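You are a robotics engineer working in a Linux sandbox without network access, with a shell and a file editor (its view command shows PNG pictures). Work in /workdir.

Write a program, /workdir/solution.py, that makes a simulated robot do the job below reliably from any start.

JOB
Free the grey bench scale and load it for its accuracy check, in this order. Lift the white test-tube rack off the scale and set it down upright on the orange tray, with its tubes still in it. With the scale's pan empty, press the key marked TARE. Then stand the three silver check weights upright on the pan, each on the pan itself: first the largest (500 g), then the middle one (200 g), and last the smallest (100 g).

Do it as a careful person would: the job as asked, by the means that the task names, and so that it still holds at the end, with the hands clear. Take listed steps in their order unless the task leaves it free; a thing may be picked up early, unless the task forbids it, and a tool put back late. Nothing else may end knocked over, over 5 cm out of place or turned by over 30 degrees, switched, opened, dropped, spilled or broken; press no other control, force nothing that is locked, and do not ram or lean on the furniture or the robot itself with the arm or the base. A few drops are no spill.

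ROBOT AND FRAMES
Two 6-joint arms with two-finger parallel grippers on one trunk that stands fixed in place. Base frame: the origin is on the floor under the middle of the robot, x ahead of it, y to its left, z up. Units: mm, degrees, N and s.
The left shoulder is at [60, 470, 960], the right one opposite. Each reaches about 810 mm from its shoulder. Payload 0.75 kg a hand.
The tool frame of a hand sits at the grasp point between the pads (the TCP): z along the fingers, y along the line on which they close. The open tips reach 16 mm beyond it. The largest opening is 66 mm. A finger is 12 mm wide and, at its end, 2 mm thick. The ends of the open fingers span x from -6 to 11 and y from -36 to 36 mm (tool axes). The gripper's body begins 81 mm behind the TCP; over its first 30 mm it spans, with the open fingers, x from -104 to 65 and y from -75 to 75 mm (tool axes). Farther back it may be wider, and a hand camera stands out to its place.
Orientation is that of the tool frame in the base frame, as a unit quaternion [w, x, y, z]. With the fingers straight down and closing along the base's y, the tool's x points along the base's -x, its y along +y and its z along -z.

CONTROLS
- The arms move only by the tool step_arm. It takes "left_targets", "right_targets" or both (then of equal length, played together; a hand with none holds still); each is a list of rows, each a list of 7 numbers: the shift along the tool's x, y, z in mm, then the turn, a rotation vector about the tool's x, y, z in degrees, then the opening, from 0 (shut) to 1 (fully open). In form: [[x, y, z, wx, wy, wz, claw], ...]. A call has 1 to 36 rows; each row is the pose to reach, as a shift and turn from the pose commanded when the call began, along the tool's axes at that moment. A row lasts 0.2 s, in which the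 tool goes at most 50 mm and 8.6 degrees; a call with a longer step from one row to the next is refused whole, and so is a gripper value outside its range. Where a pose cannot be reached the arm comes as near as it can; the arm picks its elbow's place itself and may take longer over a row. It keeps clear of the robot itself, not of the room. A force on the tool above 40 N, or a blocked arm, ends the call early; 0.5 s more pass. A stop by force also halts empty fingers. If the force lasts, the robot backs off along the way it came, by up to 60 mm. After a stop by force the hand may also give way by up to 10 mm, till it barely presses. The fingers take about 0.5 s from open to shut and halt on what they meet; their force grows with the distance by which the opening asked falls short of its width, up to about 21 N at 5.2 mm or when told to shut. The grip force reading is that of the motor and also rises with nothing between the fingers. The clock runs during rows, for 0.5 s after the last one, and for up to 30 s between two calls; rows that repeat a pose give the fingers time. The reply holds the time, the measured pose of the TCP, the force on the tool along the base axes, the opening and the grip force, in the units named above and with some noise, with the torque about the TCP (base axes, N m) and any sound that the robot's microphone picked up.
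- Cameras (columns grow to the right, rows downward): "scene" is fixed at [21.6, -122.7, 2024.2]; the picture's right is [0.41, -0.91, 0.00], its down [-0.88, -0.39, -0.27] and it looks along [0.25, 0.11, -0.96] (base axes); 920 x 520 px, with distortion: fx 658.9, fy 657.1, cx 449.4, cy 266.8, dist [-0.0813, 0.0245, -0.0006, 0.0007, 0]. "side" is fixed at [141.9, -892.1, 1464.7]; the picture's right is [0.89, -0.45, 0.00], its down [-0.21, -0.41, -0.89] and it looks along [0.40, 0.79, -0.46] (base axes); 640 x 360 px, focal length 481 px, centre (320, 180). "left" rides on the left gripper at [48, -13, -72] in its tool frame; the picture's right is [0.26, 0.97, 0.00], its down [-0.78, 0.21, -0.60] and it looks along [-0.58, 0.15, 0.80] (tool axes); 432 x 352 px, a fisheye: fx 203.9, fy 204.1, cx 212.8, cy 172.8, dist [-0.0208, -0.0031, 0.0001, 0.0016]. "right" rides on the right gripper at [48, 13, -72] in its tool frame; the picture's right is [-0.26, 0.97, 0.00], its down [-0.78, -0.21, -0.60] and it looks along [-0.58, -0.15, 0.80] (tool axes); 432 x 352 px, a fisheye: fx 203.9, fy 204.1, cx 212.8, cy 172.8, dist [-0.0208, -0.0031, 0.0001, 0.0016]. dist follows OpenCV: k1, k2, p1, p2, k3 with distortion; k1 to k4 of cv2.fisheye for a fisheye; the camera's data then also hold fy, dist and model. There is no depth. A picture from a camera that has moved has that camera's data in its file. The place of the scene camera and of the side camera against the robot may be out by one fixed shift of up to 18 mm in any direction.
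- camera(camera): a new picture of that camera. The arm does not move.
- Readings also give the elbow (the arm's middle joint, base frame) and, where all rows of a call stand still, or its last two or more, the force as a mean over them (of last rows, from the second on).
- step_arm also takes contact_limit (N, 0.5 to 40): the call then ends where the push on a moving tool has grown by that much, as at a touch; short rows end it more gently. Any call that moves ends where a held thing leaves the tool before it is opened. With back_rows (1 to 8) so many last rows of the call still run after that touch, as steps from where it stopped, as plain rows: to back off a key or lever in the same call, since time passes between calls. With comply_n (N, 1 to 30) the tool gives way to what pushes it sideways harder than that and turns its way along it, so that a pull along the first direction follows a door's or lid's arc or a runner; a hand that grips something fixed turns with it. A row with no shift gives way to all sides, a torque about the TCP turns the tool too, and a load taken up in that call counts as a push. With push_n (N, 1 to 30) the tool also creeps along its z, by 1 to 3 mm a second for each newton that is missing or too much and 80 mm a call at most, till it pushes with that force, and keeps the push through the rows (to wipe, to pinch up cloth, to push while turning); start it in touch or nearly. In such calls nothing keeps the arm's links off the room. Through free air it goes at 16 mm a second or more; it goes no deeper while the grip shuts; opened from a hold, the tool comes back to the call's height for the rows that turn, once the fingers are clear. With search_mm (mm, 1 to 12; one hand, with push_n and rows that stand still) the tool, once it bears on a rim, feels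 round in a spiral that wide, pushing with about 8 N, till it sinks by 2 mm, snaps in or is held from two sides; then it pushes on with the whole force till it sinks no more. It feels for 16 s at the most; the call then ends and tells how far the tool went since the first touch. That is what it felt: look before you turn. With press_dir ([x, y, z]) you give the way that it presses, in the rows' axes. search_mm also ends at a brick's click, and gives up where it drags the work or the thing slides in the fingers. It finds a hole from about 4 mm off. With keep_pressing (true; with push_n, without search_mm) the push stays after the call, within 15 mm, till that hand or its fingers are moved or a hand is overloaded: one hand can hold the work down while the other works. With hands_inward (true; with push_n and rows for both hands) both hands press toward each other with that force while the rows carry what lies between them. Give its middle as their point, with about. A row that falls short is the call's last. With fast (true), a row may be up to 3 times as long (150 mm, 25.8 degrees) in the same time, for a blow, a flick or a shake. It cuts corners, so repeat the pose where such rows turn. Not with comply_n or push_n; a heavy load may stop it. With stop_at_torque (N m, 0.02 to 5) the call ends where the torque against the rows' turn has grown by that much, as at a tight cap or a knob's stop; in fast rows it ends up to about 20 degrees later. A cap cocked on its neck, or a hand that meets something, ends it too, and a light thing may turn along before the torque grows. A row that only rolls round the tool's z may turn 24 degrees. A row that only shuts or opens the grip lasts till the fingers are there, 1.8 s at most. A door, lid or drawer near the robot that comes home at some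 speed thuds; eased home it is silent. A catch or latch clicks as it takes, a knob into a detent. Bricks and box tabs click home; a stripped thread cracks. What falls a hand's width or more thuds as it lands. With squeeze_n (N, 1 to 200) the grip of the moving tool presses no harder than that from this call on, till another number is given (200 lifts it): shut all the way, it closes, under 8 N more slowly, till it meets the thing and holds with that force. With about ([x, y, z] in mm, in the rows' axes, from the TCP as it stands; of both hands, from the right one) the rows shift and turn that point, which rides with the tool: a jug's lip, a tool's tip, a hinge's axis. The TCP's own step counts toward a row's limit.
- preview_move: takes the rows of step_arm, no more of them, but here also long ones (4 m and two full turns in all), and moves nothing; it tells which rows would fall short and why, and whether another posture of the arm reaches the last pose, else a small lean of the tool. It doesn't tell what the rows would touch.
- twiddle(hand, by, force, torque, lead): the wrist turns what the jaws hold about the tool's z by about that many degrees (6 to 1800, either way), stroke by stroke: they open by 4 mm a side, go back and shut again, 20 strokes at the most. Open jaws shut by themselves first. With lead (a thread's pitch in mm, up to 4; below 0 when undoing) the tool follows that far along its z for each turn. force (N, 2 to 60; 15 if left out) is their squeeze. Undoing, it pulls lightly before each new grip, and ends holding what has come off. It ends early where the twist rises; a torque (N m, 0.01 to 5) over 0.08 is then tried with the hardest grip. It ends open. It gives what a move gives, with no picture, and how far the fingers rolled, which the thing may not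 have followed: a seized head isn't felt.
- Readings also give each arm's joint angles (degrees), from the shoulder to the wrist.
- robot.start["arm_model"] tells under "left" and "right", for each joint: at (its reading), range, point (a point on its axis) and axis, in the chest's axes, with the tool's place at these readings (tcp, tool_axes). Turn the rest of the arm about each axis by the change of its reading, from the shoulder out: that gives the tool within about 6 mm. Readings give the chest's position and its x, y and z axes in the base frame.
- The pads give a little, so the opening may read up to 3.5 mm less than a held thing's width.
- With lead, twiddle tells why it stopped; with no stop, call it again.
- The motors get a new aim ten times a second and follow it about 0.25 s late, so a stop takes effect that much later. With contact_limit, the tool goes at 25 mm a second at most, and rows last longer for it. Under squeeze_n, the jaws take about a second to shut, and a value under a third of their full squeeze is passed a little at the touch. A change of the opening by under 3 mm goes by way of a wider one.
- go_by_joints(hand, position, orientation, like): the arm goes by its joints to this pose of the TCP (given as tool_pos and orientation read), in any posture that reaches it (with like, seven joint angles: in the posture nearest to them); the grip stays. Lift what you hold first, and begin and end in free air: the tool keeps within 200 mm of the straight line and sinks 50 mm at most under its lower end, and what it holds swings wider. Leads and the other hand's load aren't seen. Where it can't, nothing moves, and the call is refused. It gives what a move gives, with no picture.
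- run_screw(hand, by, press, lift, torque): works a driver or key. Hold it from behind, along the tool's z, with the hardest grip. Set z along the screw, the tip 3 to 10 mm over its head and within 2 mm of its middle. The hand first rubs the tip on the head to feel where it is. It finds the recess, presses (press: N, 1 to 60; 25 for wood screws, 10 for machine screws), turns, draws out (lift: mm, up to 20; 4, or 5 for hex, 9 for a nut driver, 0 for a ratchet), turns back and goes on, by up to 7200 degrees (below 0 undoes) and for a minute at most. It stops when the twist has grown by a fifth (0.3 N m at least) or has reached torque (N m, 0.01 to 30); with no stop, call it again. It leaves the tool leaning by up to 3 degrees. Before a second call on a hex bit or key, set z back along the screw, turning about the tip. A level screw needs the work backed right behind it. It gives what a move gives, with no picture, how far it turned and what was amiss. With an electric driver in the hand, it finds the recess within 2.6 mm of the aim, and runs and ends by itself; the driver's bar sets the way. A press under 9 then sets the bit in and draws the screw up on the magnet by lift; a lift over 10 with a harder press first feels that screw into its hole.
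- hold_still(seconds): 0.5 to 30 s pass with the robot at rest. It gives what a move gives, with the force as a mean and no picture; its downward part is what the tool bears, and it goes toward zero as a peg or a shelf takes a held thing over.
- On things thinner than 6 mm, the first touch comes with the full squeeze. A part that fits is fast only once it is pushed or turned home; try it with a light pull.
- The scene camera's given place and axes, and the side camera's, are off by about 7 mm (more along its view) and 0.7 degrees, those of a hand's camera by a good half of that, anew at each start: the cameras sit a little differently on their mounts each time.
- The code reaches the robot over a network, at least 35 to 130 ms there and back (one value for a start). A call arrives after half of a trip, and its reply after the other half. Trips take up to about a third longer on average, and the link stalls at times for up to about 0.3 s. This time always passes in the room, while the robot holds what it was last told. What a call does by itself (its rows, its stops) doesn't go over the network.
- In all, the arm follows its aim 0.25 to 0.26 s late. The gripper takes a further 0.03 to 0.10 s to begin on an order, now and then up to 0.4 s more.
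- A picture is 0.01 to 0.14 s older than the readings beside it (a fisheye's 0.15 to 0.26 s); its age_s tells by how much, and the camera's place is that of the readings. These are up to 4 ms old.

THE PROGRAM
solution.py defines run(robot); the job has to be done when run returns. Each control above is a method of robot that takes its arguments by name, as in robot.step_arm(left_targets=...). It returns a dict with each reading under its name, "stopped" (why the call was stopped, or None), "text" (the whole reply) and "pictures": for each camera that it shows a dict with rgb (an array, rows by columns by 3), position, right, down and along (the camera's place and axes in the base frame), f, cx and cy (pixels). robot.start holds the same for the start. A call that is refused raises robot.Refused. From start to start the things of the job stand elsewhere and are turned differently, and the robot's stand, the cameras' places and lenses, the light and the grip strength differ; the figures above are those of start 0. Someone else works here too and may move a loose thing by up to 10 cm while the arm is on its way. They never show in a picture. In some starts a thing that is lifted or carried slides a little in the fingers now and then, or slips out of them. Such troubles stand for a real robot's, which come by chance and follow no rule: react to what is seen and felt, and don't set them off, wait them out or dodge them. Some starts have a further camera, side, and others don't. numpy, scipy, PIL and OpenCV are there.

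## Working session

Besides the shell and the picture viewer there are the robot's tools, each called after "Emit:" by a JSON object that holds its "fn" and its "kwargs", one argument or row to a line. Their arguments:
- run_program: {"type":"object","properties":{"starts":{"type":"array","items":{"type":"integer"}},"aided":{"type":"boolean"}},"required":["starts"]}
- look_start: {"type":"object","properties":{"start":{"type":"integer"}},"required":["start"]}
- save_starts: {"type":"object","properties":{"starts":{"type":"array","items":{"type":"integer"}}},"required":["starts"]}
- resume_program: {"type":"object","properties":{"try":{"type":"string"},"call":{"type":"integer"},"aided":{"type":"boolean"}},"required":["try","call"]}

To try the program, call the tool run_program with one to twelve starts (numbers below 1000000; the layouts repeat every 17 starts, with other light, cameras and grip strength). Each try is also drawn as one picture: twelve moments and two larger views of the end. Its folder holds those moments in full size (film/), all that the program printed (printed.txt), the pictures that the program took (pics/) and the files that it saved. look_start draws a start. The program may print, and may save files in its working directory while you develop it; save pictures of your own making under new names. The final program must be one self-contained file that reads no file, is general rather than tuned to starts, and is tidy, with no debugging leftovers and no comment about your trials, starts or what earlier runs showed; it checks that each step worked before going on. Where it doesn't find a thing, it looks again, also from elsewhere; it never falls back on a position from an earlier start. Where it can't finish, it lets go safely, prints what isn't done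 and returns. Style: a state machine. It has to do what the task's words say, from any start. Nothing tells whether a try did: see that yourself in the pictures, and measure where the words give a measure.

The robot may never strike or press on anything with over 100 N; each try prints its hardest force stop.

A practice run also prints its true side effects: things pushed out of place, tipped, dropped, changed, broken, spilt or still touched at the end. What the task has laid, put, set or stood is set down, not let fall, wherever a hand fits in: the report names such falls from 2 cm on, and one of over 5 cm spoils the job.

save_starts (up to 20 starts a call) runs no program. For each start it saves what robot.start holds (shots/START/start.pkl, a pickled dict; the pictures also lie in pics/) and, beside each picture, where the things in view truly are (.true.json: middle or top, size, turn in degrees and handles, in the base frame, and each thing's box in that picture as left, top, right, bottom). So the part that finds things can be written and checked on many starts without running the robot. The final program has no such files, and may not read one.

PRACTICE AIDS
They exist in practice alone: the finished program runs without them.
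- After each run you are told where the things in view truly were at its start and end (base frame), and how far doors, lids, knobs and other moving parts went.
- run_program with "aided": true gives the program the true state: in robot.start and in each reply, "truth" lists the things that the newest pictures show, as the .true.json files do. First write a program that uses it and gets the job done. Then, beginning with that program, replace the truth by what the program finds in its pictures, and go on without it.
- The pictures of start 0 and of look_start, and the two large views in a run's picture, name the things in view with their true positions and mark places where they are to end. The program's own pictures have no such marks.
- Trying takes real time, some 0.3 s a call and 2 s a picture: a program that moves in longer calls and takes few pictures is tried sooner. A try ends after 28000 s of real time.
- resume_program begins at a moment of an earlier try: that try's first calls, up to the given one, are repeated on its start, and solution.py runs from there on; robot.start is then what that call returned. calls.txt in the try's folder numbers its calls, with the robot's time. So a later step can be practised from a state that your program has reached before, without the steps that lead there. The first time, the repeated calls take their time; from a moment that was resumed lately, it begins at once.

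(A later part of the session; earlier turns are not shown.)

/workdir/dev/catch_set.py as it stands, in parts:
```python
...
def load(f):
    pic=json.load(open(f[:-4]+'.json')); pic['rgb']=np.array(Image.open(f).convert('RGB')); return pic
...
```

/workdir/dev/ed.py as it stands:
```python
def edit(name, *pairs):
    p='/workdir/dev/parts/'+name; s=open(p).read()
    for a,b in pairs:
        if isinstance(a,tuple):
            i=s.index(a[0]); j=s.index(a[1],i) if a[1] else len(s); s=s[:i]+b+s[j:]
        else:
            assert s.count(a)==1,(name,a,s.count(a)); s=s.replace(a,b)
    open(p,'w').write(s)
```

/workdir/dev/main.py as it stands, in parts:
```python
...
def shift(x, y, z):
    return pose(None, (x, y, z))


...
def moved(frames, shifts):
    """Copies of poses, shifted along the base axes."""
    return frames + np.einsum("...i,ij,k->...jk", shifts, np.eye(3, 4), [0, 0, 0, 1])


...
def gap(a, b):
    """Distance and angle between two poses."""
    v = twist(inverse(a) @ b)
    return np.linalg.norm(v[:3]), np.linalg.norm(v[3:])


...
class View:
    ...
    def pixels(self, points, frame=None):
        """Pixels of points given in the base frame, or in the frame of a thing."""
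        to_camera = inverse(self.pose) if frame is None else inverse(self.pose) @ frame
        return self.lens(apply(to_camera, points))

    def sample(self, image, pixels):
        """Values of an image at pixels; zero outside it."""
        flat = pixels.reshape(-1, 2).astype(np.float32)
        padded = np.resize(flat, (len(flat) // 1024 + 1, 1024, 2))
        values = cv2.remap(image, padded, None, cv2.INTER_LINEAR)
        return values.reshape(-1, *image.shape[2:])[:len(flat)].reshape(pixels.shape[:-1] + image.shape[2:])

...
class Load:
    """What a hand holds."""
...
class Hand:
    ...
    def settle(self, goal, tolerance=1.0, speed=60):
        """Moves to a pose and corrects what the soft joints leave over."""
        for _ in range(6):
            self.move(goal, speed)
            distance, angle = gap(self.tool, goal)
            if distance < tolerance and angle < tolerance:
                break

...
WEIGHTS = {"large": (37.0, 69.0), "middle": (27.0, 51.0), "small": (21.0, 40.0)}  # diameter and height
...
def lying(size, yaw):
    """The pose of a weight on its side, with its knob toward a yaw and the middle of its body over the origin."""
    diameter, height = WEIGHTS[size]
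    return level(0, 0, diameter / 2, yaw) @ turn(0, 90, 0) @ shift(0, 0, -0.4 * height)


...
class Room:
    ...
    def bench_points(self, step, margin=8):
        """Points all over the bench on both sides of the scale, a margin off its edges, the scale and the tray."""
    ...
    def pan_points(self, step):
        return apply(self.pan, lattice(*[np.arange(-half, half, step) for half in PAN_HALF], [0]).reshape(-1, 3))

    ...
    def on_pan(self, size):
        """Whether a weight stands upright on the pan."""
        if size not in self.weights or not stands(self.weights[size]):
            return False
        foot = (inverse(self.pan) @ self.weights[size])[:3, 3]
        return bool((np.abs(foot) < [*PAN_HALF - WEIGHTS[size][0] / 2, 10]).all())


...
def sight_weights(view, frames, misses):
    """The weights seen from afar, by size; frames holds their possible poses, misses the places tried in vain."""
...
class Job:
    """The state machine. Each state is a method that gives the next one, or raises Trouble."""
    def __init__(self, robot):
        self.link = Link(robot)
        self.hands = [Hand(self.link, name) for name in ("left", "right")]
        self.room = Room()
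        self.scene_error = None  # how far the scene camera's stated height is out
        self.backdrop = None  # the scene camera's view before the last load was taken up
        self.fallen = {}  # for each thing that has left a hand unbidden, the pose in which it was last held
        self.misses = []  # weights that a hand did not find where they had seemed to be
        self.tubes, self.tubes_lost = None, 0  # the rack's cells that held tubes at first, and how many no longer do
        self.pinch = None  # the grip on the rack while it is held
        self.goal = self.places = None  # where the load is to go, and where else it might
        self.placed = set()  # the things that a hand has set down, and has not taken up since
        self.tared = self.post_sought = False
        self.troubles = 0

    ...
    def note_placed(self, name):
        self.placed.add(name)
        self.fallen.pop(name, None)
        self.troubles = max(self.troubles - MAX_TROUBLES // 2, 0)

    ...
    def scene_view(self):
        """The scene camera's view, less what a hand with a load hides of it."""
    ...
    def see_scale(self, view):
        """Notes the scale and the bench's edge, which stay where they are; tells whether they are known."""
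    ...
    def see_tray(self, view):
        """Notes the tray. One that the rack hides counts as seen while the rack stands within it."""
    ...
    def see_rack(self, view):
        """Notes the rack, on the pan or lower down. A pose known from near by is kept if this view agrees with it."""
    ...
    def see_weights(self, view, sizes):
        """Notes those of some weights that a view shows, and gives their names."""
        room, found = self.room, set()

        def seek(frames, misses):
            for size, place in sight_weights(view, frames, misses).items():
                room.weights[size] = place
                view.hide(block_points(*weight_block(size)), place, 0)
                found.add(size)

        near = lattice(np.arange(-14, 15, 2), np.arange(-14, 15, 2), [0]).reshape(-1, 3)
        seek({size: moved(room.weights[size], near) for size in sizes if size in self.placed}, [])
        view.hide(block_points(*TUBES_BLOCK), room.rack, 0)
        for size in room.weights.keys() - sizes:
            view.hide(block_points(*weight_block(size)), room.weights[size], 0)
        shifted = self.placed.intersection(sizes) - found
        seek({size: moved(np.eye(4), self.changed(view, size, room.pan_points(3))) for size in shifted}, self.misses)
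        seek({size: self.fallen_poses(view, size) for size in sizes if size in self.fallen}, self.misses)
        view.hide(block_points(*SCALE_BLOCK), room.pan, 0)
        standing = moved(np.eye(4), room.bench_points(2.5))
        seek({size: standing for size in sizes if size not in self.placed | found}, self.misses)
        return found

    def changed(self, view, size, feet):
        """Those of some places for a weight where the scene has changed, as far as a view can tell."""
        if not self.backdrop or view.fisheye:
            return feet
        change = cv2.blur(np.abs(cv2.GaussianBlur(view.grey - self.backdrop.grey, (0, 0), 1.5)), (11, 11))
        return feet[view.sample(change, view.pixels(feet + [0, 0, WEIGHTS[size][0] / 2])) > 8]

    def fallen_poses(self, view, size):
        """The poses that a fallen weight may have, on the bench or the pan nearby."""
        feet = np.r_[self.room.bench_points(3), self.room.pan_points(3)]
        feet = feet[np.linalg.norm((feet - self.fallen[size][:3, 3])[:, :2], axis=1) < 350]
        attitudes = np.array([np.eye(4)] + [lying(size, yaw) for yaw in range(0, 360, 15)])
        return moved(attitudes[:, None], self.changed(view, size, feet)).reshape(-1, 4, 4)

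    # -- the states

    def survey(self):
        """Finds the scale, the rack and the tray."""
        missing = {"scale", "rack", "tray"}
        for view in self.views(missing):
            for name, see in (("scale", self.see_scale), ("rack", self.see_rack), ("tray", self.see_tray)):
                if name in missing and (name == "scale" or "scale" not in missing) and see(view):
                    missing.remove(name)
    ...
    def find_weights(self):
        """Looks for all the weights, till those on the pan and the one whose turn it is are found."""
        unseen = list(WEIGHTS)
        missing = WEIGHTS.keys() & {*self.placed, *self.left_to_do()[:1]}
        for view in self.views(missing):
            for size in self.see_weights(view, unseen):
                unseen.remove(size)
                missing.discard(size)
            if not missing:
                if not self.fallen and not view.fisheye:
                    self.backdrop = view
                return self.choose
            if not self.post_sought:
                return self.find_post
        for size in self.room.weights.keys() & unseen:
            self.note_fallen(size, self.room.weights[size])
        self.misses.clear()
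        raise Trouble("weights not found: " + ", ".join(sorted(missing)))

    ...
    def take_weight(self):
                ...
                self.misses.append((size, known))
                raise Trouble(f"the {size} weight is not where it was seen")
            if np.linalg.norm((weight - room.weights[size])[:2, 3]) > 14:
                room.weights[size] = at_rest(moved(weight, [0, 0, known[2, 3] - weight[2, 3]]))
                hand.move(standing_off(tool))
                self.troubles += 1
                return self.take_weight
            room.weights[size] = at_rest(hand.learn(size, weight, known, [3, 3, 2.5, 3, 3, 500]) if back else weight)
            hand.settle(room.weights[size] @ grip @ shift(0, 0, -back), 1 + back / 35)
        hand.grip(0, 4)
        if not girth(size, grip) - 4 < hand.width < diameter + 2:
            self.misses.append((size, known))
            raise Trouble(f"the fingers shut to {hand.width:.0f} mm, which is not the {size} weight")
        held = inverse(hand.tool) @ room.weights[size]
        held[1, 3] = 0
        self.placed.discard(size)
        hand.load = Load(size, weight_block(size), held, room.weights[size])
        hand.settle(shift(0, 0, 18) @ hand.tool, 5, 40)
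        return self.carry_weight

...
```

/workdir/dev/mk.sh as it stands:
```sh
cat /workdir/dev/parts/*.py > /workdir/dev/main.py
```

```bash
cd /workdir/dev; cat > t_shift.py <<'EOF'
import sys,glob,json,pickle,copy
sys.path.insert(0,'/workdir/dev')
from main import *
from PIL import Image
from multiprocessing import Pool
class R:
    start=pickle.load(open('/workdir/shots/0/start.pkl','rb'))
def pic(f):
    p=json.load(open(f[:-4]+'.json')); p['rgb']=np.array(Image.open(f).convert('RGB')); return p
def one(d):
    fs=sorted(glob.glob(d+'/pics/*_scene.png')); ns=[int(f.split('/')[-1][:3]) for f in fs]
    pairs=[f for f,n,m in zip(fs[1:],ns[1:],ns) if n==m+1]
    job=Job(R); cur=[None]; job.link.picture=lambda c: pic(cur[0])
    def view(f): cur[0]=f; return job.scene_view()
    v=view(pairs[0]); job.see_scale(v)
    v=view(pairs[-1]); job.see_rack(v); job.see_tray(v)
    room=job.room; out=[]
    final=sight_weights(view(pairs[-1]),{s:moved(np.eye(4),room.pan_points(3)) for s in WEIGHTS},[])
    if len(final)<3: return d[-13:],'final?',list(final)
    sizes=list(WEIGHTS)
    for k,(b,f) in enumerate(zip(pairs[-5:-1],pairs[-4:])):  # k weights on the pan
        # a weight that is believed placed but is not on the pan
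        for ghost in sizes[k:]:
            job.backdrop=view(b); job.placed={*sizes[:k],ghost}; room.weights={s:final[s] for s in job.placed}
            found=job.see_weights(view(f),sorted(job.placed))
            if ghost in found: out.append(f'GHOST k{k} {ghost} {(room.weights[ghost]-final[ghost])[:2,3].round()}')
            job.backdrop=None; room.weights={s:final[s] for s in job.placed}
            found=job.see_weights(view(f),sorted(job.placed))
            if ghost in found: out.append(f'ghost-nobackdrop k{k} {ghost}')
        if k:
            s=sizes[k-1]; job.backdrop=view(b); job.placed=set(sizes[:k]); room.weights={o:final[o] for o in job.placed}
            room.weights[s]=shift(*(room.pan-final[s])[:2,3]*0.7+[30,0],0)@final[s]
            found=job.see_weights(view(f),sorted(job.placed))
            out.append(f'{s}:{gap(room.weights[s],final[s])[0]:.0f}' if s in found else f'{s}:MISS')
    return d[-13:],len(pairs),out
if __name__=='__main__':
    with Pool(4) as p:
        for r in p.imap(one,sorted(glob.glob('/workdir/runs/03[45]_*'))): print(*r,flush=True)
EOF
nproc; time python t_shift.py
```

```text
2
034_start2024 7 ['large:0', 'GHOST k2 small [-69.  97.]', 'ghost-nobackdrop k2 small', 'middle:0', 'small:0']
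034_start2025 6 ['GHOST k1 small [ 6. 12.]', 'ghost-nobackdrop k1 small', 'large:0', 'GHOST k2 small [0. 1.]', 'ghost-nobackdrop k2 small', 'middle:0', 'small:129']
034_start2026 10 ['GHOST k0 large [0. 0.]', 'ghost-nobackdrop k0 large', 'GHOST k0 middle [-0. -0.]', 'ghost-nobackdrop k0 middle', 'ghost-nobackdrop k0 small', 'GHOST k1 middle [-0. -1.]', 'ghost-nobackdrop k1 middle', 'ghost-nobackdrop k1 small', 'large:MISS', 'ghost-nobackdrop k2 small', 'middle:MISS', 'small:0']
034_start2027 7 ['large:1', 'middle:0', 'small:0']
034_start2028 7 ['GHOST k0 large [-0. -0.]', 'ghost-nobackdrop k0 large', 'GHOST k1 middle [-0. -0.]', 'ghost-nobackdrop k1 middle', 'GHOST k1 small [94. 57.]', 'ghost-nobackdrop k1 small', 'large:MISS', 'ghost-nobackdrop k2 small', 'middle:MISS', 'small:0']
034_start2029 7 ['large:0', 'middle:0', 'small:0']
034_start2030 6 ['large:0', 'middle:0', 'small:0']
034_start2031 6 ['large:0', 'middle:0', 'small:0']
034_start2032 6 ['GHOST k1 middle [-52. 201.]', 'ghost-nobackdrop k1 middle', 'large:0', 'GHOST k2 small [ 53. -74.]', 'ghost-nobackdrop k2 small', 'middle:0', 'small:0']
034_start2033 6 ['large:0', 'middle:0', 'small:0']
034_start2034 6 ['large:0', 'middle:0', 'small:0']
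034_start2035 7 ['GHOST k0 large [-0. -0.]', 'ghost-nobackdrop k0 large', 'GHOST k0 middle [-79.  48.]', 'ghost-nobackdrop k0 middle', 'GHOST k0 small [-50.  86.]', 'ghost-nobackdrop k0 small', 'GHOST k1 middle [0. 0.]', 'ghost-nobackdrop k1 middle', 'GHOST k1 small [42. 51.]', 'ghost-nobackdrop k1 small', 'large:MISS', 'middle:MISS', 'small:0']
035_start2036 7 ['large:0', 'middle:0', 'small:0']
035_start2037 6 ['large:0', 'middle:0', 'small:0']
035_start2038 7 ['large:0', 'middle:0', 'small:0']
035_start2039 6 ['large:0', 'GHOST k2 small [  48. -115.]', 'ghost-nobackdrop k2 small', 'middle:0', 'small:0']
035_start2040 6 ['large:0', 'middle:0', 'small:0']
035_start2041 6 ['large:0', 'middle:0', 'small:0']
035_start2042 9 ['ghost-nobackdrop k0 large', 'GHOST k0 middle [ 0. -0.]', 'ghost-nobackdrop k0 middle', 'ghost-nobackdrop k0 small', 'GHOST k1 middle [ 0. -0.]', 'ghost-nobackdrop k1 middle', 'ghost-nobackdrop k1 small', 'large:MISS', 'middle:MISS', 'small:0']
035_start2043 final? ['large', 'middle']
035_start2044 6 ['large:0', 'middle:0', 'small:0']
035_start2045 7 ['large:0', 'middle:0', 'small:0']
035_start2046 9 ['ghost-nobackdrop k0 middle', 'ghost-nobackdrop k1 middle', 'large:0', 'middle:0', 'small:0']
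035_start2047 8 ['GHOST k0 large [-0. -0.]', 'ghost-nobackdrop k0 large', 'ghost-nobackdrop k0 middle', 'GHOST k1 middle [ 0. -0.]', 'ghost-nobackdrop k1 middle', 'GHOST k1 small [79. 38.]', 'ghost-nobackdrop k1 small', 'large:147', 'middle:MISS', 'small:0']
real	4m37.501s
user	8m22.393s
sys	0m36.711s
```

```bash
cd /workdir/dev; python - <<'EOF'
from ed import edit
edit('r_job.py',
("""        shifted = self.placed.intersection(sizes) - found
        seek({size: moved(np.eye(4), self.changed(view, size, room.pan_points(3))) for size in shifted}, self.misses)
""",""),
(("    def changed(self, view, size, feet):","    # -- the states"),
'''    def fallen_poses(self, view, size):
        """The poses that a fallen weight may have: on the bench or the pan nearby, where the scene has changed."""
        feet = np.r_[self.room.bench_points(3), self.room.pan_points(3)]
        feet = feet[np.linalg.norm((feet - self.fallen[size][:3, 3])[:, :2], axis=1) < 350]
        if self.backdrop and not view.fisheye:
            change = cv2.blur(np.abs(cv2.GaussianBlur(view.grey - self.backdrop.grey, (0, 0), 1.5)), (11, 11))
            feet = feet[view.sample(change, view.pixels(feet + [0, 0, WEIGHTS[size][0] / 2])) > 8]
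        attitudes = np.array([np.eye(4)] + [lying(size, yaw) for yaw in range(0, 360, 15)])
        return moved(attitudes[:, None], feet).reshape(-1, 4, 4)

'''),
("""        self.tared = self.post_sought = False
""","""        self.strayed = set()  # weights that were placed, and then were gone from their places
        self.tared = self.post_sought = False
"""),
("""        for size in self.room.weights.keys() & unseen:
            self.note_fallen""","""        self.strayed |= self.placed.intersection(unseen)
        for size in self.room.weights.keys() & unseen:
            self.note_fallen"""),
("""            hand.settle(room.weights[size] @ grip @ shift(0, 0, -back), 1 + back / 35)
""","""            if size in self.strayed and room.on_pan(size):  # lifting it anew would spoil the order
                self.note_placed(size)
                return self.survey
            hand.settle(room.weights[size] @ grip @ shift(0, 0, -back), 1 + back / 35)
"""),
("""        self.placed.discard(size)
        hand.load = Load(size""","""        self.placed.discard(size)
        self.strayed.discard(size)
        hand.load = Load(size"""))
EOF
sh mk.sh; diff main_035.py main.py; awk 'length>120' main.py; cat parts/p_moves.py
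```

```text
419c419,421
<     """The pose of the rack in a hand's picture, some degrees and cells off one of some guesses, or None."""
---
>     """The pose of the rack in a hand's picture, some degrees and cells off one of some guesses, or None.
> 
>     The lower decks mimic a top deck twice as far off, but a smaller share of that one's bars shows."""
421c423
<     score, rack = max(found, key=lambda f: f[0])
---
>     score, rack = max(found, key=lambda f: (f[0] > 11) * f[0] * deck_evidence(view, f[1]) ** 2)
437a440,448
> def search_slipped_rack(view, tool, grip):
>     """The pose of a rack that has slid down from a grip, given in its frame, or None. The fingers keep their column."""
>     rack = search_rack(view, shift(0, 0, -20) @ tool @ inverse(grip), tool[:3, 3])
>     if rack is None:
>         return None
>     columns = round((inverse(rack) @ tool - grip)[0, 3] / RACK_PITCH[0])
>     return rack @ shift(columns * RACK_PITCH[0], 0, 0)
> 
> 
1485a1497
>         self.strayed = set()  # weights that were placed, and then were gone from their places
1712a1725
>         self.strayed |= self.placed.intersection(unseen)
1813c1826
<             rack = search_rack(view, shift(0, 0, -20) @ guess, hand.tool[:3, 3])
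---
>             rack = search_slipped_rack(view, hand.tool, pinch(*self.pinch) @ shift(0, 0, PINCH_DEPTH))
1971a1985,1987
>             if size in self.strayed and room.on_pan(size):  # lifting it anew would spoil the order
>                 self.note_placed(size)
>                 return self.survey
1979a1996
>         self.strayed.discard(size)


# ---------------------------------------------------------------- choosing grips

PINCH_OPENING = 54.0
PINCH_DEPTH = 13.0
PASSING_HEIGHT = PAN_TOP + RACK_HEIGHT + 22  # of the rack's deck
STANDOFF = 75.0
PLAY = 20.0  # how much wider than a weight the fingers open
DETOUR_COST = 6.0  # of setting a weight down on its way


def pinch(end, facing, lean):
    """The tool in the rack's frame, its tips level with the deck: one outside an end plate, one over the third cell."""
    column = -RACK_PITCH[0] / 2 * np.cos(np.radians(facing))
    return stance([column, end * 99.5, 0], facing, lean) @ shift(*-TIP)


def rate_pinch(hand, grip, room, rack, rise):
    """The cost of a grip on the rack, of coming to it and of raising it."""
    tool = rack @ pinch(*grip)
    way = np.array([tool, shift(0, 0, rise) @ tool, tool @ shift(0, 0, -60)])
    return rate(hand, way[None], hand_points(PINCH_OPENING), room.solids(("rack", "switch box")))[0]


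def plan_rack(hands, room, holding=None):
    """The legs of the rack's way to the tray, each a hand, its grip and the pose in which it gives the rack up.

    A grip is an end, a facing and a lean; holding is the hand and grip that have the rack already."""
    picks, drops = {}, {}
    for who in itertools.product(hands, itertools.product((-1, 1), (0, 180), (0, 7, 14, 21))):
        leaning = (who[1][2] / 11) ** 3
        if holding:
            picks[who] = 0 if who == holding else np.inf
        else:
            picks[who] = leaning + rate_pinch(*who, room, room.rack, 15)
        drops[who] = min(((leaning + rate_pinch(*who, room, bed, 60), bed) for bed in room.beds()),
                         key=lambda drop: drop[0])
    plans = [(picks[who] + drops[who][0], [(*who, drops[who][1])]) for who in picks]
    spots = itertools.product(range(340, 461, 30), range(-80, 41, 30), [PASSING_HEIGHT], (0, 180))
    meetings = [level(*spot) for spot in spots]
    for meeting in meetings + [room.rack] * bool(holding):
        extra = 2 * room.hazard(meeting[:3, 3] - [0, 0, RACK_HEIGHT]) + (4 if meeting is room.rack else 10)
        there = {who: rate_pinch(*who, room, meeting, 0) for who in picks if min(picks[who], drops[who][0]) < 1000}
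        if meeting is room.rack:
            there[holding] = 0
        for giver, taker in itertools.product(there, there):
            if giver[0] is not taker[0] and giver[1][0] != taker[1][0]:
                cost = extra + picks[giver] + there[giver] + there[taker] + drops[taker][0]
                plans.append((cost, [(*giver, meeting), (*taker, drops[taker][1])]))
    cost, legs = min(plans, key=lambda plan: plan[0])
    if cost > 1000:
        raise Trouble("the rack or the tray is out of reach")
    return legs


def weight_grips(size, headings, leans, by_knob=False):
    """Tools in the frame of a weight, with their tips a little past the middle of its body, or of its knob."""
    height = WEIGHTS[size][1]
    return stance([0, 0, KNOB * height if by_knob else 0.2 * height + 13], headings, leans) @ shift(*-PADS)


def girth(size, grip):
    """A weight's diameter where a tool, given in its frame, holds it."""
    diameter, height = WEIGHTS[size]
    return diameter * (0.74 if apply(grip, PADS)[2] > 0.8 * height else 1)


def side_grips(size, leans):
    """Grips on a lying weight at leans from its axis, each with the camera on either side."""
    rolls = np.array([0, -14, 14])
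    return [weight_grips(size, rolls + heading, sign * lean) for lean in leans for heading, sign in ((0, 1), (180, -1))]


def standing_off(tools):
    """Poses a way back along the fingers, and above the weights."""
    back = tools @ shift(0, 0, -STANDOFF)
    back[..., 2, 3] = np.maximum(back[..., 2, 3], BENCH + 110)
    return back


def approach(tools):
    """Rows of poses on the way between grips and their standoffs."""
    return np.stack([tools, shift(0, 0, 15) @ tools, tools @ shift(0, 0, -35), standing_off(tools)], -3)


def rate_grips(hand, room, size, tools, without=(), margin=25):
    """The costs of grips on a weight; the finger ends may come down to what it rests on."""
    points = np.r_[hand_points(WEIGHTS[size][0] + PLAY), block_points((-8, -8, 0), (16, 8, 10))]
    return rate(hand, approach(shift(0, 0, 2.5) @ tools), points, room.solids((size, *without)), margin, size)


def pan_places(room, size, reserved):
    """Poses in which a weight may stand on the pan, and their costs: off its middle, near others or reserved points."""
    diameter, height = WEIGHTS[size]
    spots = lattice([-60, -20, 20], np.linspace(-90, 90, 5), [0], np.arange(0, 360, 22.5)).reshape(-1, 4)
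    places = room.pan @ np.array([level(*spot) for spot in spots])
    low = reserved[reserved[:, 2] < PAN_TOP + height + 20]
    apart = np.linalg.norm(places[:, None, :2, 3] - low[:, :2], axis=-1).min(1, initial=500) - diameter / 2
    for other in room.weights.keys() - {size}:
        distance = np.linalg.norm((places - room.weights[other])[:, :2, 3], axis=1)
        apart = np.minimum(apart, distance - (diameter + WEIGHTS[other][0]) / 2)
    costs = (spots[:, :2] ** 2).sum(1) / 110 ** 2 + 200 * np.maximum(1 - apart / 40, 0) ** 4
    return places, costs - costs.min()


def handier_places(hands, room, size, on_pan):
    """Other poses for a weight, well inside the bench or the pan, and the costs of going on from them."""
    weight, grip, spots = room.weights[size], weight_grips(size, 0, 48), room.bench_points(60, 45)
    if not stands(weight):
        spots = np.r_[spots, apply(room.pan, lattice([-45, 0, 45], [-70, 0, 70], [0]).reshape(-1, 3))]
    away = np.linalg.norm((spots - weight[:3, 3]) * [1, 1, 2], axis=1)
    attitudes = np.array([turn(0, 0, yaw) if stands(weight) else lying(size, yaw) for yaw in range(0, 360, 20)])
    places = moved(attitudes, spots[away < 400, None])
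    costs = np.min([rate_grips(hand, room, size, places @ grip) + plan_spot(hand, room, size, grip, on_pan)[0]
                    for hand in hands], 0)
    if stands(weight):
        costs[:] = costs.min(1, keepdims=True)
    costs = (costs + away[away < 400, None] / 30).ravel()
    best = np.argsort(costs)[:180]
    return places.reshape(-1, 4, 4)[best], costs[best]


def plan_spot(hand, room, size, grip, places, leeway=0):
    """The best of some places for a weight held in a grip, judged a leeway higher: its cost and the tool pose."""
    tools = places[0] @ grip
    cost = places[1] + rate_grips(hand, room, size, shift(0, 0, leeway) @ tools, ("pan",), 35)
    return cost.min(), tools[cost.argmin()]


def plan_transfer(hands, room, size, grips, places):
    """The cost and the best way of taking a weight to one of some places.

    A way is a hand, its tool poses at both ends, and the places. The easiest of each set of grips is tried."""
    options = []
    for hand, alike in itertools.product(hands, grips):
        cost = rate_grips(hand, room, size, room.weights[size] @ alike)
        grip = alike[cost.argmin()]
        lean = polar(hand, room.weights[size] @ grip)[4]
        options.append((cost.min() + ((lean - 12) / 25) ** 2, hand, grip))
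    best, plan = 1000, None
    for cost, hand, grip in sorted(options, key=lambda option: option[0]):
        if cost < best:
            more, spot = plan_spot(hand, room, size, grip, places)
            if cost + more < best:
                best, plan = cost + more, (hand, room.weights[size] @ grip, spot, places)
    return best, plan


def plan_weight(hands, room, size, reserved, direct=False):
    """The transfer that stands a weight on the pan or, if that is too hard, gives it a handier pose; or None."""
    places, upright = pan_places(room, size, reserved), stands(room.weights[size])
    if upright:
        grips = others = [weight_grips(size, np.arange(0, 360, 7.5), lean)
                          for lean in (-24, -12, 0, 12, 24, 36, 44, 52)]
    else:
        grips, others = side_grips(size, (44, 48, 52)), side_grips(size, range(42, 139, 16))
    best, plan = plan_transfer(hands, room, size, grips, places)
    if best > 2 * DETOUR_COST and not direct:
        cost, detour = plan_transfer(hands, room, size, others, handier_places(hands, room, size, places))
        if cost + DETOUR_COST < best:
            plan = detour
    if plan is None and upright and not direct:
        grips = [weight_grips(size, np.arange(0, 360, 5), lean, by_knob=True) for lean in range(-32, 69, 4)]
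        plan = plan_transfer(hands, room, size, grips, places)[1]
    return plan


def reserve(hands, room, sizes):
    """Points over the pan that the hands will need when they bring these later weights."""
    reserved = np.zeros((0, 3))
    for size in reversed(sizes):
        plan = size in room.weights and plan_weight(hands, room, size, reserved, direct=True)
        if plan:
            reserved = np.r_[reserved, carried(approach(plan[2]), hand_points(WEIGHTS[size][0] + PLAY)).reshape(-1, 3)]
    return reserved


def plan_key(hands, room):
    """The hand that best presses the TARE key, and its tool in the key's frame as it touches."""
    headings, leans = lattice(np.arange(-60, 61, 15), [0, 12, 24, 35]).reshape(-1, 2).T
    tools = room.pan @ stance(KEY[:3, 3], headings, leans) @ shift(*-TIP)
    ways = np.stack([tools, standing_off(tools)], 1)
    slant = np.degrees(np.arccos(np.clip(-tools[:, :3, 2] @ (room.pan @ KEY)[:3, 2], -1, 1)))
    costs = np.array([rate(hand, ways, BODY_POINTS, room.solids()) + (slant / 20) ** 2 for hand in hands])
    if costs.min() > 1000:
        raise Trouble("the TARE key is out of reach")
    which, index = np.unravel_index(costs.argmin(), costs.shape)
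    return hands[which], inverse(room.pan @ KEY) @ tools[index]


def plan_look(hands, room, place, distance, preferred=0):
    """The hand that best sees a place from about a distance, past its fingers, and its tool pose for that."""
    headings, leans = lattice(np.arange(-90, 91, 15), [-40, -25, -10, 5]).reshape(-1, 2).T
    options = []
    for hand, stretch in itertools.product(hands, (1, 1.3, 1.7, 2.1)):
        eye = hand.mount[:3, 3]
        sight = np.linspace(eye, eye + stretch * distance * unit([0, 0, -40] - eye), 10)
        tools = stance(place, headings, leans) @ shift(*-sight[-1])
        points = np.r_[hand_points(FULL_OPENING), sight[:1 if room.front is None else 6]]
        cost = rate(hand, tools[:, None], points, room.solids(), 70)
        cost += 5 * (stretch - 1) + ((headings - preferred) / 50) ** 2 + ((leans + 30) / 20) ** 2
        options.append((cost.min(), hand, tools[cost.argmin()]))
    cost, hand, tool = min(options, key=lambda option: option[0])
    if cost > 1000:
        raise Trouble("there is no place to look from")
    return hand, tool


def vantage(hand, tool):
    """An easy stance near a tool pose: a little nearer the shoulder and leaning away from it, as far as need be."""
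    values = polar(hand, tool)
    step = [-10, 0, 0, 0, 2 if abs(values[3]) < 90 else -2, 0]
    tools = from_polar(hand, values + np.outer(np.arange(10), step))
    return tools[np.argmin(strain(hand, tools) + np.arange(10) * 0.5)]
```

```bash
cd /workdir/dev; cat parts/e_hand.py; cat parts/c_rack.py
```

```text
# ---------------------------------------------------------------- moving a hand

STAGE = 60.0  # how far a load is carried between checks of the grip


class Trouble(Exception):
    """A step did not work."""


class Link:
    """The robot, the newest readings that it gave, and the sounds that it has heard."""

    def __init__(self, robot):
        self.robot, self.readings, self.sounds = robot, robot.start, ""

    def step(self, name, rows):
        """Plays rows on one arm; tells why they ended early, if they did."""
        try:
            self.readings = self.robot.step_arm(**{name + "_targets": rows})
        except self.robot.Refused as refusal:
            raise Trouble(f"a move of the {name} hand was refused: {refusal}") from refusal
        self.sounds += str(self.readings.get("heard") or "")
        return "fell short" if "out of reach" in self.readings["text"] else self.readings["stopped"]

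    def picture(self, camera):
        return self.robot.camera(camera=camera)["pictures"][camera]


@dataclass
class Load:
    """What a hand holds."""

    name: str
    block: tuple  # two corners of the block that it fills
    held: np.ndarray  # its pose in the tool frame
    refuge: np.ndarray  # a pose in which it can be put down if all else fails
    troubles: int = 0


class Hand:
    """One arm with its gripper and camera. Its poses are the readings, corrected by what it has seen."""

    def __init__(self, link, name):
        self.link, self.name = link, name
        start = link.robot.start
        self.base = np.add(start["chest position"], start["arm_model"][name]["point"][1])
        self.shoulder = self.base  # where the arm stands as the scene camera has it
        self.bias = np.zeros(6)  # true joint angles less their readings
        self.sightings = {}
        self.glance = None  # the joints at the last picture
        self.load = None
        self.opening = FULL_OPENING  # how far the fingers were last opened
        self.aim, self.claw, self.sag = self.joints, 1.0, JOINT_SAG
        self.stated_mount = inverse(reading_pose(start, name)) @ View(start["pictures"][name]).pose
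        self.mount, self.mount_quality = calibrate_mount(start["pictures"][name], self.stated_mount, self.width)

    @property
    def joints(self):
        """The joint readings, refined by the finer reading of the tool's pose."""
        mirror = np.array([-1, 1, 1, -1, 1, -1]) if self.name == "left" else 1
        coarse = np.delete(self.link.readings[self.name + "_joint angles"], 2) * mirror
        fine = backward(self.base, reading_pose(self.link.readings, self.name))
        return fine if np.abs(fine - coarse).max() < 2 else coarse

    @property
    def width(self):
        return self.link.readings[self.name + "_grip_width"]

    @property
    def force(self):
        return np.array(self.link.readings[self.name + "_force"])

    @property
    def tool(self):
        return forward(self.shoulder, self.joints + self.bias)[0]

    def points(self):
        """Points all over the hand and its load, in the tool frame."""
        points = hand_points(self.width)
        return np.r_[points, apply(self.load.held, block_points(*self.load.block, 35))] if self.load else points

    def solve(self, tool):
        """The joint readings at which the tool is at a pose."""
        return backward(self.shoulder, tool) - self.bias

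    def send(self, aims, claws):
        """Plays joint aims as rows."""
        while len(aims):
            steps = inverse(forward(self.base, self.aim)[0]) @ forward(self.base, np.array(aims[:36]))[0]
            rows = [[*map(float, twist(step)), float(claw)] for step, claw in zip(steps, claws)]
            rows = list(itertools.takewhile(lambda row: np.linalg.norm(row[3:6]) < 160, rows))
            stopped = self.link.step(self.name, rows)
            self.aim, self.claw = aims[len(rows) - 1], rows[-1][6]
            aims, claws = aims[len(rows):], claws[len(rows):]
            if stopped or np.abs(self.joints - self.aim - self.sag).max() > 8:
                self.aim = self.joints - self.sag
                raise Trouble(f"the {self.name} hand {stopped or 'stayed behind'}")

    def follow(self, tools, speed):
        """Moves through tool poses at so many mm a second, leading each joint by its friction and sag."""
        path = np.vstack([self.joints, self.solve(tools)])
        if np.isnan(path).any():
            raise Trouble(f"the {self.name} hand cannot reach that far")
        trail = path[0] - self.aim
        self.sag = np.clip(self.sag, trail - 1.3 * JOINT_FRICTION, trail + 1.3 * JOINT_FRICTION)
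        low, high = np.minimum(trail, self.sag - JOINT_FRICTION), np.maximum(trail, self.sag + JOINT_FRICTION)
        lengths = [max(distance, 6.5 * angle) + 1e-6 for distance, angle in map(gap, [self.tool, *tools], tools)]
        way = np.r_[0, np.cumsum(lengths)]
        phase = np.linspace(0, 1, int(way[-1] * 1.5 / (0.2 * speed)) + 2)
        eased = way[-1] * phase ** 2 * (3 - 2 * phase)
        path = np.stack([np.interp(eased, way, column) for column in path.T], 1)
        aims = []
        for last, q in zip(path, path[1:]):
            trail = np.clip(trail - 1.2 * (q - last), low, high)
            aims.append(np.clip(q - trail, *(JOINT_RANGE + [1, -1]).T))
        self.send(aims + aims[-1:], [self.claw] * len(path))

    def carry(self, tools, speed):
        """Follows tool poses in short stages, and halts if the load slips."""
        width = self.width
        way = np.cumsum([gap(a, b)[0] for a, b in zip([self.tool, *tools], tools)]) // STAGE
        for stage in np.unique(way):
            self.follow(tools[way == stage], speed)
            if abs(self.width - width) > 3:
                raise Trouble(f"the load of the {self.name} hand slipped")

    def move(self, goal, speed=100):
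        """Moves straight to a pose."""
        here = self.tool
        step = twist(inverse(here) @ goal)
        count = int(max(np.linalg.norm(step[:3]) / 10, np.linalg.norm(step[3:]) / 3)) + 1
        self.follow(np.array([here @ untwist(step * k / count) for k in range(1, count + 1)]), speed)

    def settle(self, goal, tolerance=1.0, speed=60):
        """Moves to a pose and corrects what the soft joints leave over."""
        for _ in range(6):
            self.move(goal, speed)
            distance, angle = gap(self.tool, goal)
            if distance < tolerance and angle < tolerance:
                break

    def grip(self, opening, rows=3):
        """Opens or shuts the fingers to so many mm."""
        self.opening = opening or self.opening
        if self.claw == opening / FULL_OPENING:
            return
        claws = np.linspace(self.claw, opening / FULL_OPENING, rows + 1)[1:]
        self.send([self.aim] * (rows + 2), [*claws, claws[-1], claws[-1]])

    def lower(self, goal, beyond):
        """Creeps down to a pose, or so far beyond it, till the load is borne; tells whether it is.

        The hand then stays behind and its force rises. A sticking joint does only the first."""
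        stalls, height = 0, (self.tool - goal)[2, 3]
        for _ in range(120):
            if height < -beyond:
                break
            self.move(shift(0, 0, height - 3) @ goal, 20)
            reached = (self.tool - goal)[2, 3]
            stalls, height = stalls + 1 if reached > height - 1.2 else 0, min(height, reached)
            if stalls and self.force[2] > max(15 - 4 * stalls, 0) + np.clip(height, 0, 20) / 2:
                return True
        return False

    def look(self, zoom=1):
        """A new view from the hand's camera, less what its fingers hide."""
        picture = self.link.picture(self.name)
        if self.mount_quality < 0.95 and self.claw > 0.5:
            mount, quality = calibrate_mount(picture, self.stated_mount, self.width)
            if quality > self.mount_quality:
                self.mount, self.mount_quality = mount, quality
        self.glance = self.joints
        view = View(picture, self.tool @ self.mount, zoom)
        mask_fingers(view, self.tool, self.width)
        return view

    def hide_in(self, view):
        """Marks what lies behind this hand as out of another camera's view."""
        for block in (*HAND_BLOCKS, FINGER_BLOCK):
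            view.hide(block_points(*block), self.tool, 5 if view.fisheye else 8)

    def learn(self, name, seen, known, spread):
        """Corrects the readings from a thing in the last picture, known to a spread; gives its pose after that."""
        relative = inverse(forward(self.shoulder, self.glance + self.bias)[0]) @ seen
        sightings = self.sightings | {name: (self.glance, relative, inverse(known), np.array(spread))}

        def misfit(v):
            shoulder = self.base + [*v[6:], 0]
            errors = [twist(reference @ forward(shoulder, joints + v[:6])[0] @ thing) / sigma
                      for joints, thing, reference, sigma in sightings.values()]
            astray = forward(self.base, self.glance + v[:6])[0] - forward(self.base, self.glance)[0]
            return np.concatenate(errors + [v / [1.5, 0.8, 0.8, 3, 2.5, 4, 15, 15], astray[:3, 3] / 7])

        fit = least_squares(misfit, np.r_[self.bias, (self.shoulder - self.base)[:2]], loss="soft_l1", f_scale=2)
        if np.abs(fit.fun).max() > 12:
            raise Trouble(f"what the {self.name} hand sees does not agree with its readings")
        self.sightings, self.bias, self.shoulder = sightings, fit.x[:6], self.base + [*fit.x[6:], 0]
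        return forward(self.shoulder, self.glance + self.bias)[0] @ relative


# ---------------------------------------------------------------- the rack
# Its frame lies in the middle of the top deck, with y along its length.

RACK_PITCH = np.array([20.8, 19.83])
RACK_CELLS = np.array([6, 12])
RACK_HALF = RACK_PITCH * RACK_CELLS / 2
RACK_HEIGHT = 70.0
CAP_HEIGHT = 53.0  # of the tubes, over the deck


def deck_bars(margin=0):
    """Middles and directions of the bar pieces between the crossings of the top deck."""
    middles, tangents = [], []
    for axis in (0, 1):
        lines = [np.arange(-n / 2 - margin, n / 2 + margin + 0.1) for n in RACK_CELLS]
        lines[axis] = lines[axis][:-1] + 0.5
        xy = lattice(*lines).reshape(-1, 2) * RACK_PITCH
        middles.append(np.c_[xy, np.zeros(len(xy))])
        tangents.append(np.tile(np.eye(3)[axis], (len(xy), 1)))
    return np.concatenate(middles), np.concatenate(tangents)


def find_bars(view, rack, middles, tangents, reach):
    """Looks across each bar piece for a bright line: gives its place, its contrast and if it is in view."""
    across = np.cross(tangents, [0, 0, 1])
    offsets = np.arange(-reach - 4, reach + 4.1, 0.25)
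    points = (middles[:, None, None] + across[:, None, None] * offsets[:, None, None]
              + tangents[:, None, None] * np.linspace(-6, 6, 7)[:, None])
    pixels = view.pixels(points, rack)
    profile = ndimage.gaussian_filter1d(view.sample(view.grey, pixels).mean(2), 2, axis=1)
    ridge = profile[:, 16:-16] - np.maximum(profile[:, 2:-30], profile[:, 30:-2])
    best = ridge.argmax(1)
    contrast = ridge.max(1) * (best > 0) * (best < ridge.shape[1] - 1)
    width = np.abs(((pixels[:, -1, 3] - pixels[:, 0, 3]) * normals(view, rack, middles, tangents)).sum(1))
    seen = view.shows(pixels[:, 12:-12:4]).all((1, 2)) & (width / np.ptp(offsets) > 0.3)
    return middles + across * offsets[16 + best, None], contrast, seen


def align_deck(view, start, sigma, reaches):
    """Refines a pose of the rack on the bars of its top deck."""
    rack, (middles, tangents) = start, deck_bars()
    for reach in reaches:
        found, contrast, seen = find_bars(view, rack, middles, tangents, reach)
        weight = np.clip(contrast / 20, 0, 1) * seen / 0.4
        pixels, normal = view.pixels(found, rack), normals(view, rack, found, tangents)
        rack = fit_pose(lambda t: ((view.pixels(middles, t) - pixels) * normal).sum(1) * weight, start, sigma)
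    return rack


def deck_ridges(view, rack, half):
    """Points of bright lines in the plane of the top deck: those along y, and those along x."""
    plane = lattice(np.arange(-half[0], half[0]), np.arange(-half[1], half[1]), [0])[:, :, 0]
    pixels = view.pixels(plane, rack)
    flat = view.sample(view.grey, pixels)
    seen = ndimage.minimum_filter(view.shows(pixels), 9, mode="constant")
    for axis in (0, 1):
        smooth = ndimage.gaussian_filter(flat, np.roll([0.7, 2.5], axis))
        ridge = (smooth - np.maximum(np.roll(smooth, 4, axis), np.roll(smooth, -4, axis))) * seen
        crest = (ridge == ndimage.maximum_filter1d(ridge, 7, axis)) & (ridge > 5)
        crest &= np.indices(crest.shape)[1 - axis] % 4 == 0
        yield plane[crest], np.minimum(ridge[crest], 30)


def lock_on_grid(view, rack, lean, rise):
    """Poses near a guess in which the bright lines repeat best with the pitch of the deck, each after its score."""
    eye = apply(inverse(rack), view.pose[:3, 3])
    leans = np.linspace(-lean, lean, 2 * int(lean / 1.5) + 1)
    turns = Rotation.from_rotvec(lattice(leans, leans, leans).reshape(-1, 3), degrees=True).as_matrix()
    heights = np.arange(max(eye[2] - rise, 50), max(eye[2] + rise, 50) + 1, 3.0)
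    waves = []
    for axis, (points, weight) in enumerate(deck_ridges(view, rack, RACK_HALF + 25)):
        rays = np.einsum("tij,pj->tip", turns, points - eye)
        slope = (-2 * np.pi / RACK_PITCH[axis] * rays[:, axis] / rays[:, 2]).astype(np.float32)
        waves.append(np.stack([np.cos(slope * np.float32(h)) @ weight + 1j * (np.sin(slope * np.float32(h)) @ weight)
                               for h in heights], 1))
    power = (np.abs(waves[0]) * np.abs(waves[1])).reshape(*[len(leans)] * 3, -1)
    peaks = np.flatnonzero(power == ndimage.maximum_filter(power, 3))
    for peak in peaks[np.argsort(-power.flat[peaks])[:3]]:
        t, h = divmod(peak, len(heights))
        xy = np.array([-np.angle(wave[t, h]) for wave in waves]) / (2 * np.pi) * RACK_PITCH
        xy += np.round((eye[:2] - xy) / RACK_PITCH) * RACK_PITCH
        yield power.flat[peak], rack @ shift(*eye) @ pose(turns[t].T) @ shift(*-xy, -heights[h])


def count_cells(view, rack, reach):
    """Moves a pose by whole cells till its outline is the deck's; gives its score and the pose."""
    middles, tangents = deck_bars(reach + 1)
    _, contrast, seen = find_bars(view, rack, middles, tangents, 1.5)
    evidence = (np.clip(contrast / 16, 0, 1) - 0.4) * seen
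    steps = lattice(*[np.arange(-reach, reach + 1)] * 2).reshape(-1, 2) * RACK_PITCH
    scores = (np.abs(middles[None, :, :2] - steps[:, None]) < RACK_HALF + 1).all(2) @ evidence
    return scores.max(), rack @ shift(*steps[scores.argmax()], 0)


def deck_evidence(view, rack):
    """The share of the deck's bars in view that show where a pose has them."""
    _, contrast, seen = find_bars(view, rack, *deck_bars(), 1.2)
    return (np.clip(contrast / 12, 0, 1) * seen).sum() / (seen.sum() + 3)


def deck_candidates(view, guesses, lean, rise):
    locks = sorted((lock for guess in guesses for lock in lock_on_grid(view, guess, lean, rise)),
                   key=lambda lock: -lock[0])
    return [align_deck(view, rack, [10, 10, 10, 3, 3, 3], [4, 2.5]) for _, rack in locks[:2 + int(len(guesses) ** 0.6)]]


def locate_rack(view, guesses, lean, rise):
    """The pose of the rack in a hand's picture, some degrees and cells off one of some guesses, or None.

    The lower decks mimic a top deck twice as far off, but a smaller share of that one's bars shows."""
    found = [count_cells(view, rack, 6) for rack in deck_candidates(view, guesses, lean, rise)]
    score, rack = max(found, key=lambda f: (f[0] > 11) * f[0] * deck_evidence(view, f[1]) ** 2)
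    rack = align_deck(view, rack, [10, 10, 10, 3, 3, 3], [3, 2])
    return rack if score > 11 and deck_evidence(view, rack) > 0.58 else None


def search_rack(view, guess, pivot):
    """The pose of a rack that may have dropped from a guess, and swung and tilted far about a pivot; or None."""
    arm = shift(*apply(inverse(guess), pivot)[:2], 0)
    for angles in ((range(-60, 61, 12), [0], [0]), (range(-48, 49, 12), range(-24, 25, 12), (-10, 0, 10))):
        swings = [turn(0, 0, yaw) @ turn(tilt, 0, 0) @ turn(0, roll, 0)
                  for yaw, tilt, roll in itertools.product(*angles)]
        rack = locate_rack(view, [guess @ arm @ swing @ inverse(arm) for swing in swings], 6, 57)
        if rack is not None:
            return rack
    return None


def search_slipped_rack(view, tool, grip):
    """The pose of a rack that has slid down from a grip, given in its frame, or None. The fingers keep their column."""
    rack = search_rack(view, shift(0, 0, -20) @ tool @ inverse(grip), tool[:3, 3])
    if rack is None:
        return None
    columns = round((inverse(rack) @ tool - grip)[0, 3] / RACK_PITCH[0])
    return rack @ shift(columns * RACK_PITCH[0], 0, 0)


def track_rack(view, guess, tool):
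    """The pose of the rack whose end at the tool is within half a cell of a guess, or None."""
    end = (inverse(guess) @ tool)[:3, 3] * [1, 1, 0]
    found = [align_deck(view, guess, [3, 3, 3, 1, 1, 1], [5, 3, 2])]
    for rack in deck_candidates(view, [guess], 7.5, 12):
        cells = np.round((apply(inverse(rack) @ guess, end) - end)[:2] / RACK_PITCH)
        found.append(rack @ shift(*cells * RACK_PITCH, 0))
    evidence = np.array([deck_evidence(view, rack) for rack in found])
    evidence[0] += 0.1
    return found[evidence.argmax()] if evidence.max() > 0.58 else None


def rack_stamp(x, y):
    on_bar = np.maximum(np.cos(2 * np.pi * x / RACK_PITCH[0]), np.cos(2 * np.pi * y / RACK_PITCH[1])) > 0.8
    outside = np.maximum(x - RACK_HALF[0], y - RACK_HALF[1])
    return np.select([outside < 2, outside < 24], [on_bar - 0.4, -0.1 * on_bar])


def sight_rack(view, planes, half):
    """The pose of a rack seen from afar, with its deck on one of some level planes, or None."""
    lines = np.clip(cv2.morphologyEx(view.grey, cv2.MORPH_TOPHAT, np.ones((7, 7))), 0, 40)
    found = []
    for plane in planes:
        flat, seen, places = flattened(view, lines, plane, half, 2.5)
        score, place = best_stamp(flat * seen, places, rack_stamp, np.arange(-90, 90, 2))
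        found.append((score, plane @ place))
    score, rack = count_cells(view, align_deck(view, max(found, key=lambda f: f[0])[1], LEVEL, [3, 2]), 2)
    return levelled(align_deck(view, rack, LEVEL, [2])) if score > 25 else None


def cap_signs(view, rack):
    """For each cell in and round the rack: how uneven the place of a tube's cap is, and how it stands out as a disc."""
    cells = lattice(*[np.arange(n + 2) - (n + 1) / 2 for n in RACK_CELLS], [0]) * [*RACK_PITCH, 0]
    spots = cells + lattice(*[np.arange(-4.5, 4.6, 1.5)] * 2, [CAP_HEIGHT]).reshape(-1, 3)
    ring = np.array([turn(0, 0, angle)[:3, 0] for angle in range(0, 360, 15)])
    core, rim, beyond = (view.sample(view.rgb, view.pixels(spots[..., None, :] + radius * ring, rack))
                         for radius in (3, 7.5, 14))
    colour = core.mean(-2, keepdims=True)
    uneven = np.linalg.norm(rim - colour, axis=-1).mean(-1) + 1
    distinct = np.percentile(np.linalg.norm(beyond - colour, axis=-1), 25, axis=-1) / uneven
    return uneven.min(-1), distinct.max(-1)


def lost_tubes(tubes, uneven, distinct):
    """How many of the cells that held tubes are bare. The rack may seem turned round, or a cell off."""
    bare = (uneven > 0.5 * np.median(uneven[1:-1, 1:-1])) & (distinct < 2.5)
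    return min((np.roll(tubes[::way, ::way], steps, (0, 1)) & bare).sum()
               for way in (1, -1) for steps in itertools.product((-1, 0, 1), repeat=2))
```

Emit:
{"fn": "save_starts", "kwargs": {
  "starts": [2042]
}}

```text
shots/2042: start.pkl, pics/000_scene.true.json, pics/000_right.true.json, pics/000_left.true.json, pics/000_side.true.json
```

```bash
cd /workdir; cat runs/036_start2046/trace.txt | head -1 | cut -c1-400; sed -n 20,50p runs/035_start2046/calls.txt | tr '\n' ';'; echo; sed -n 20,50p runs/036_start2046/calls.txt | tr '\n' ';'; cat runs/035_start2046/printed.txt; ls runs/035_start2046/pics | grep png | head -24 | tr '\n' ' '; cat dev/re2046.py
```

```text
survey@0 find_weights@3 take_rack@4 take_rack@8 take_rack@10 carry_rack@33 carry_rack@38 pass_rack@39 carry_rack@75 set_rack@83 survey@111 find_weights@114 press_tare@115 survey@125 find_weights@128 take_weight@129 carry_weight@143 set_weight@151 survey@167 find_weights@171 take_weight@172 carry_weight@183 set_weight@191 survey@206 find_weights@210 take_weight@211 carry_weight@227 set_weight@236 s
20 75.5 s step_arm;21 76.5 s step_arm;22 76.6 s camera;23 78.8 s step_arm;24 79.8 s step_arm;25 80.8 s step_arm;26 81.8 s step_arm;27 82.8 s step_arm;28 83.8 s step_arm;29 83.8 s camera;30 85.5 s step_arm;31 85.6 s camera;32 87.2 s step_arm;33 89.4 s step_arm;34 91.5 s step_arm;35 92.5 s step_arm;36 93.5 s step_arm;37 94.5 s step_arm;38 95.5 s step_arm;39 96.5 s step_arm;40 96.5 s camera;41 98.1 s camera;42 104.4 s step_arm;43 106.0 s step_arm;44 108.2 s step_arm;45 110.2 s step_arm;46 112.0 s step_arm;47 113.8 s step_arm;48 115.6 s step_arm;49 117.0 s step_arm;50 117.0 s camera;
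20 74.7 s step_arm;21 75.8 s step_arm;22 76.8 s step_arm;23 76.9 s camera;24 78.6 s step_arm;25 79.6 s step_arm;26 79.7 s camera;27 81.4 s step_arm;28 83.6 s step_arm;29 85.2 s step_arm;30 85.3 s camera;31 86.7 s step_arm;32 87.9 s step_arm;33 88.9 s step_arm;34 89.0 s camera;35 92.5 s step_arm;36 94.3 s step_arm;37 96.1 s step_arm;38 97.1 s step_arm;39 97.2 s camera;40 100.1 s step_arm;41 107.5 s step_arm;42 107.6 s camera;43 111.2 s step_arm;44 112.2 s step_arm;45 112.3 s camera;46 114.8 s step_arm;47 115.8 s step_arm;48 116.8 s step_arm;49 117.8 s step_arm;50 118.8 s step_arm;carry_rack: the right hand cannot reach that far
carry_rack: the right hand stopped in row 6 (right hand): the held thing left the tool; the commanded pose is now the measured one
carry_rack: the right hand stopped in row 6 (right hand): the held thing left the tool; the commanded pose is now the measured one
Not done: keeping the tubes in the rack (1 no longer seen there)
000_left.png 000_right.png 000_scene.png 000_side.png 005_scene.png 006_scene.png 009_left.png 012_scene.png 015_right.png 019_right.png 025_right.png 030_right.png 038_right.png 040_right.png 051_right.png 052_right.png 065_right.png 066_scene.png 071_scene.png 072_scene.png 076_right.png 081_right.png 085_right.png 087_right.png import sys,pickle,json; sys.path.insert(0,'/workdir/dev')
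from main import *
from PIL import Image, ImageDraw
np.set_printoptions(precision=1,suppress=True,linewidth=200)
S=pickle.load(open('/workdir/runs/036_start2046/snap.pkl','rb'))
n=[k for k in sorted(S) if S[k][0]=='carry_rack'][0]
job=pickle.loads(S[n][1]); hand=job.holder; room=job.room
print(n,hand.name,job.pinch,'width',hand.width,'rack',twist(room.rack),'refuge',twist(hand.load.refuge),'pan',twist(room.pan))
def load(f):
    pic=json.load(open(f[:-4]+'.json')); pic['rgb']=np.array(Image.open(f).convert('RGB')); return pic
held=hand.load.held; tiles=[]
for name,width in (('040',54),('051',22),('052',22),('065',22)):
    pic=load(f'/workdir/runs/035_start2046/pics/{name}_right.png')
    q=backward(hand.base,View(pic).pose@inverse(hand.stated_mount))
    tool=forward(hand.shoulder,q+hand.bias)[0]
    view=View(pic,tool@hand.mount); mask_fingers(view,tool,width)
    guess=tool@held
    rack=track_rack(view,guess,tool) if width>40 else search_rack(view,shift(0,0,-20)@guess,tool[:3,3])
    print(name,'tool',tool[:3,3],polar(hand,tool))
    im=Image.fromarray(pic['rgb']).resize((648,528),Image.LANCZOS)
    if rack is not None:
        room.rack=rack
        print('   rack',rack[:3,3],'yaw',yaw_of(rack),'tilt',tilt_of(rack),'in pan',apply(inverse(room.pan),rack[:3,3]),'bears',room.bears_rack(),'gap',gap(rack,hand.load.refuge),'ev',deck_evidence(view,rack),'tool in rack',apply(inverse(rack),tool[:3,3]))
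        if width<40: held=inverse(tool)@rack
        d=ImageDraw.Draw(im)
        for a,b in view.pixels(rectangle(-RACK_HALF[0],RACK_HALF[0],-RACK_HALF[1],RACK_HALF[1],0,10),rack)*1.5: d.line([*a,*b],fill=(255,0,255))
    tiles.append(im)
sheet=Image.new('RGB',(1296,1056))
for k,t in enumerate(tiles): sheet.paste(t,(k%2*648,k//2*528))
sheet.save('/workdir/dev/b.png')
v=View(load('/workdir/runs/035_start2046/pics/071_scene.png'),zoom=2); v.pose=shift(0,0,-job.scene_error)@v.pose
r=sight_rack(v,[shift(*room.pan[:2,3],1031)],(300,300)); print('scene 071',twist(r))
```

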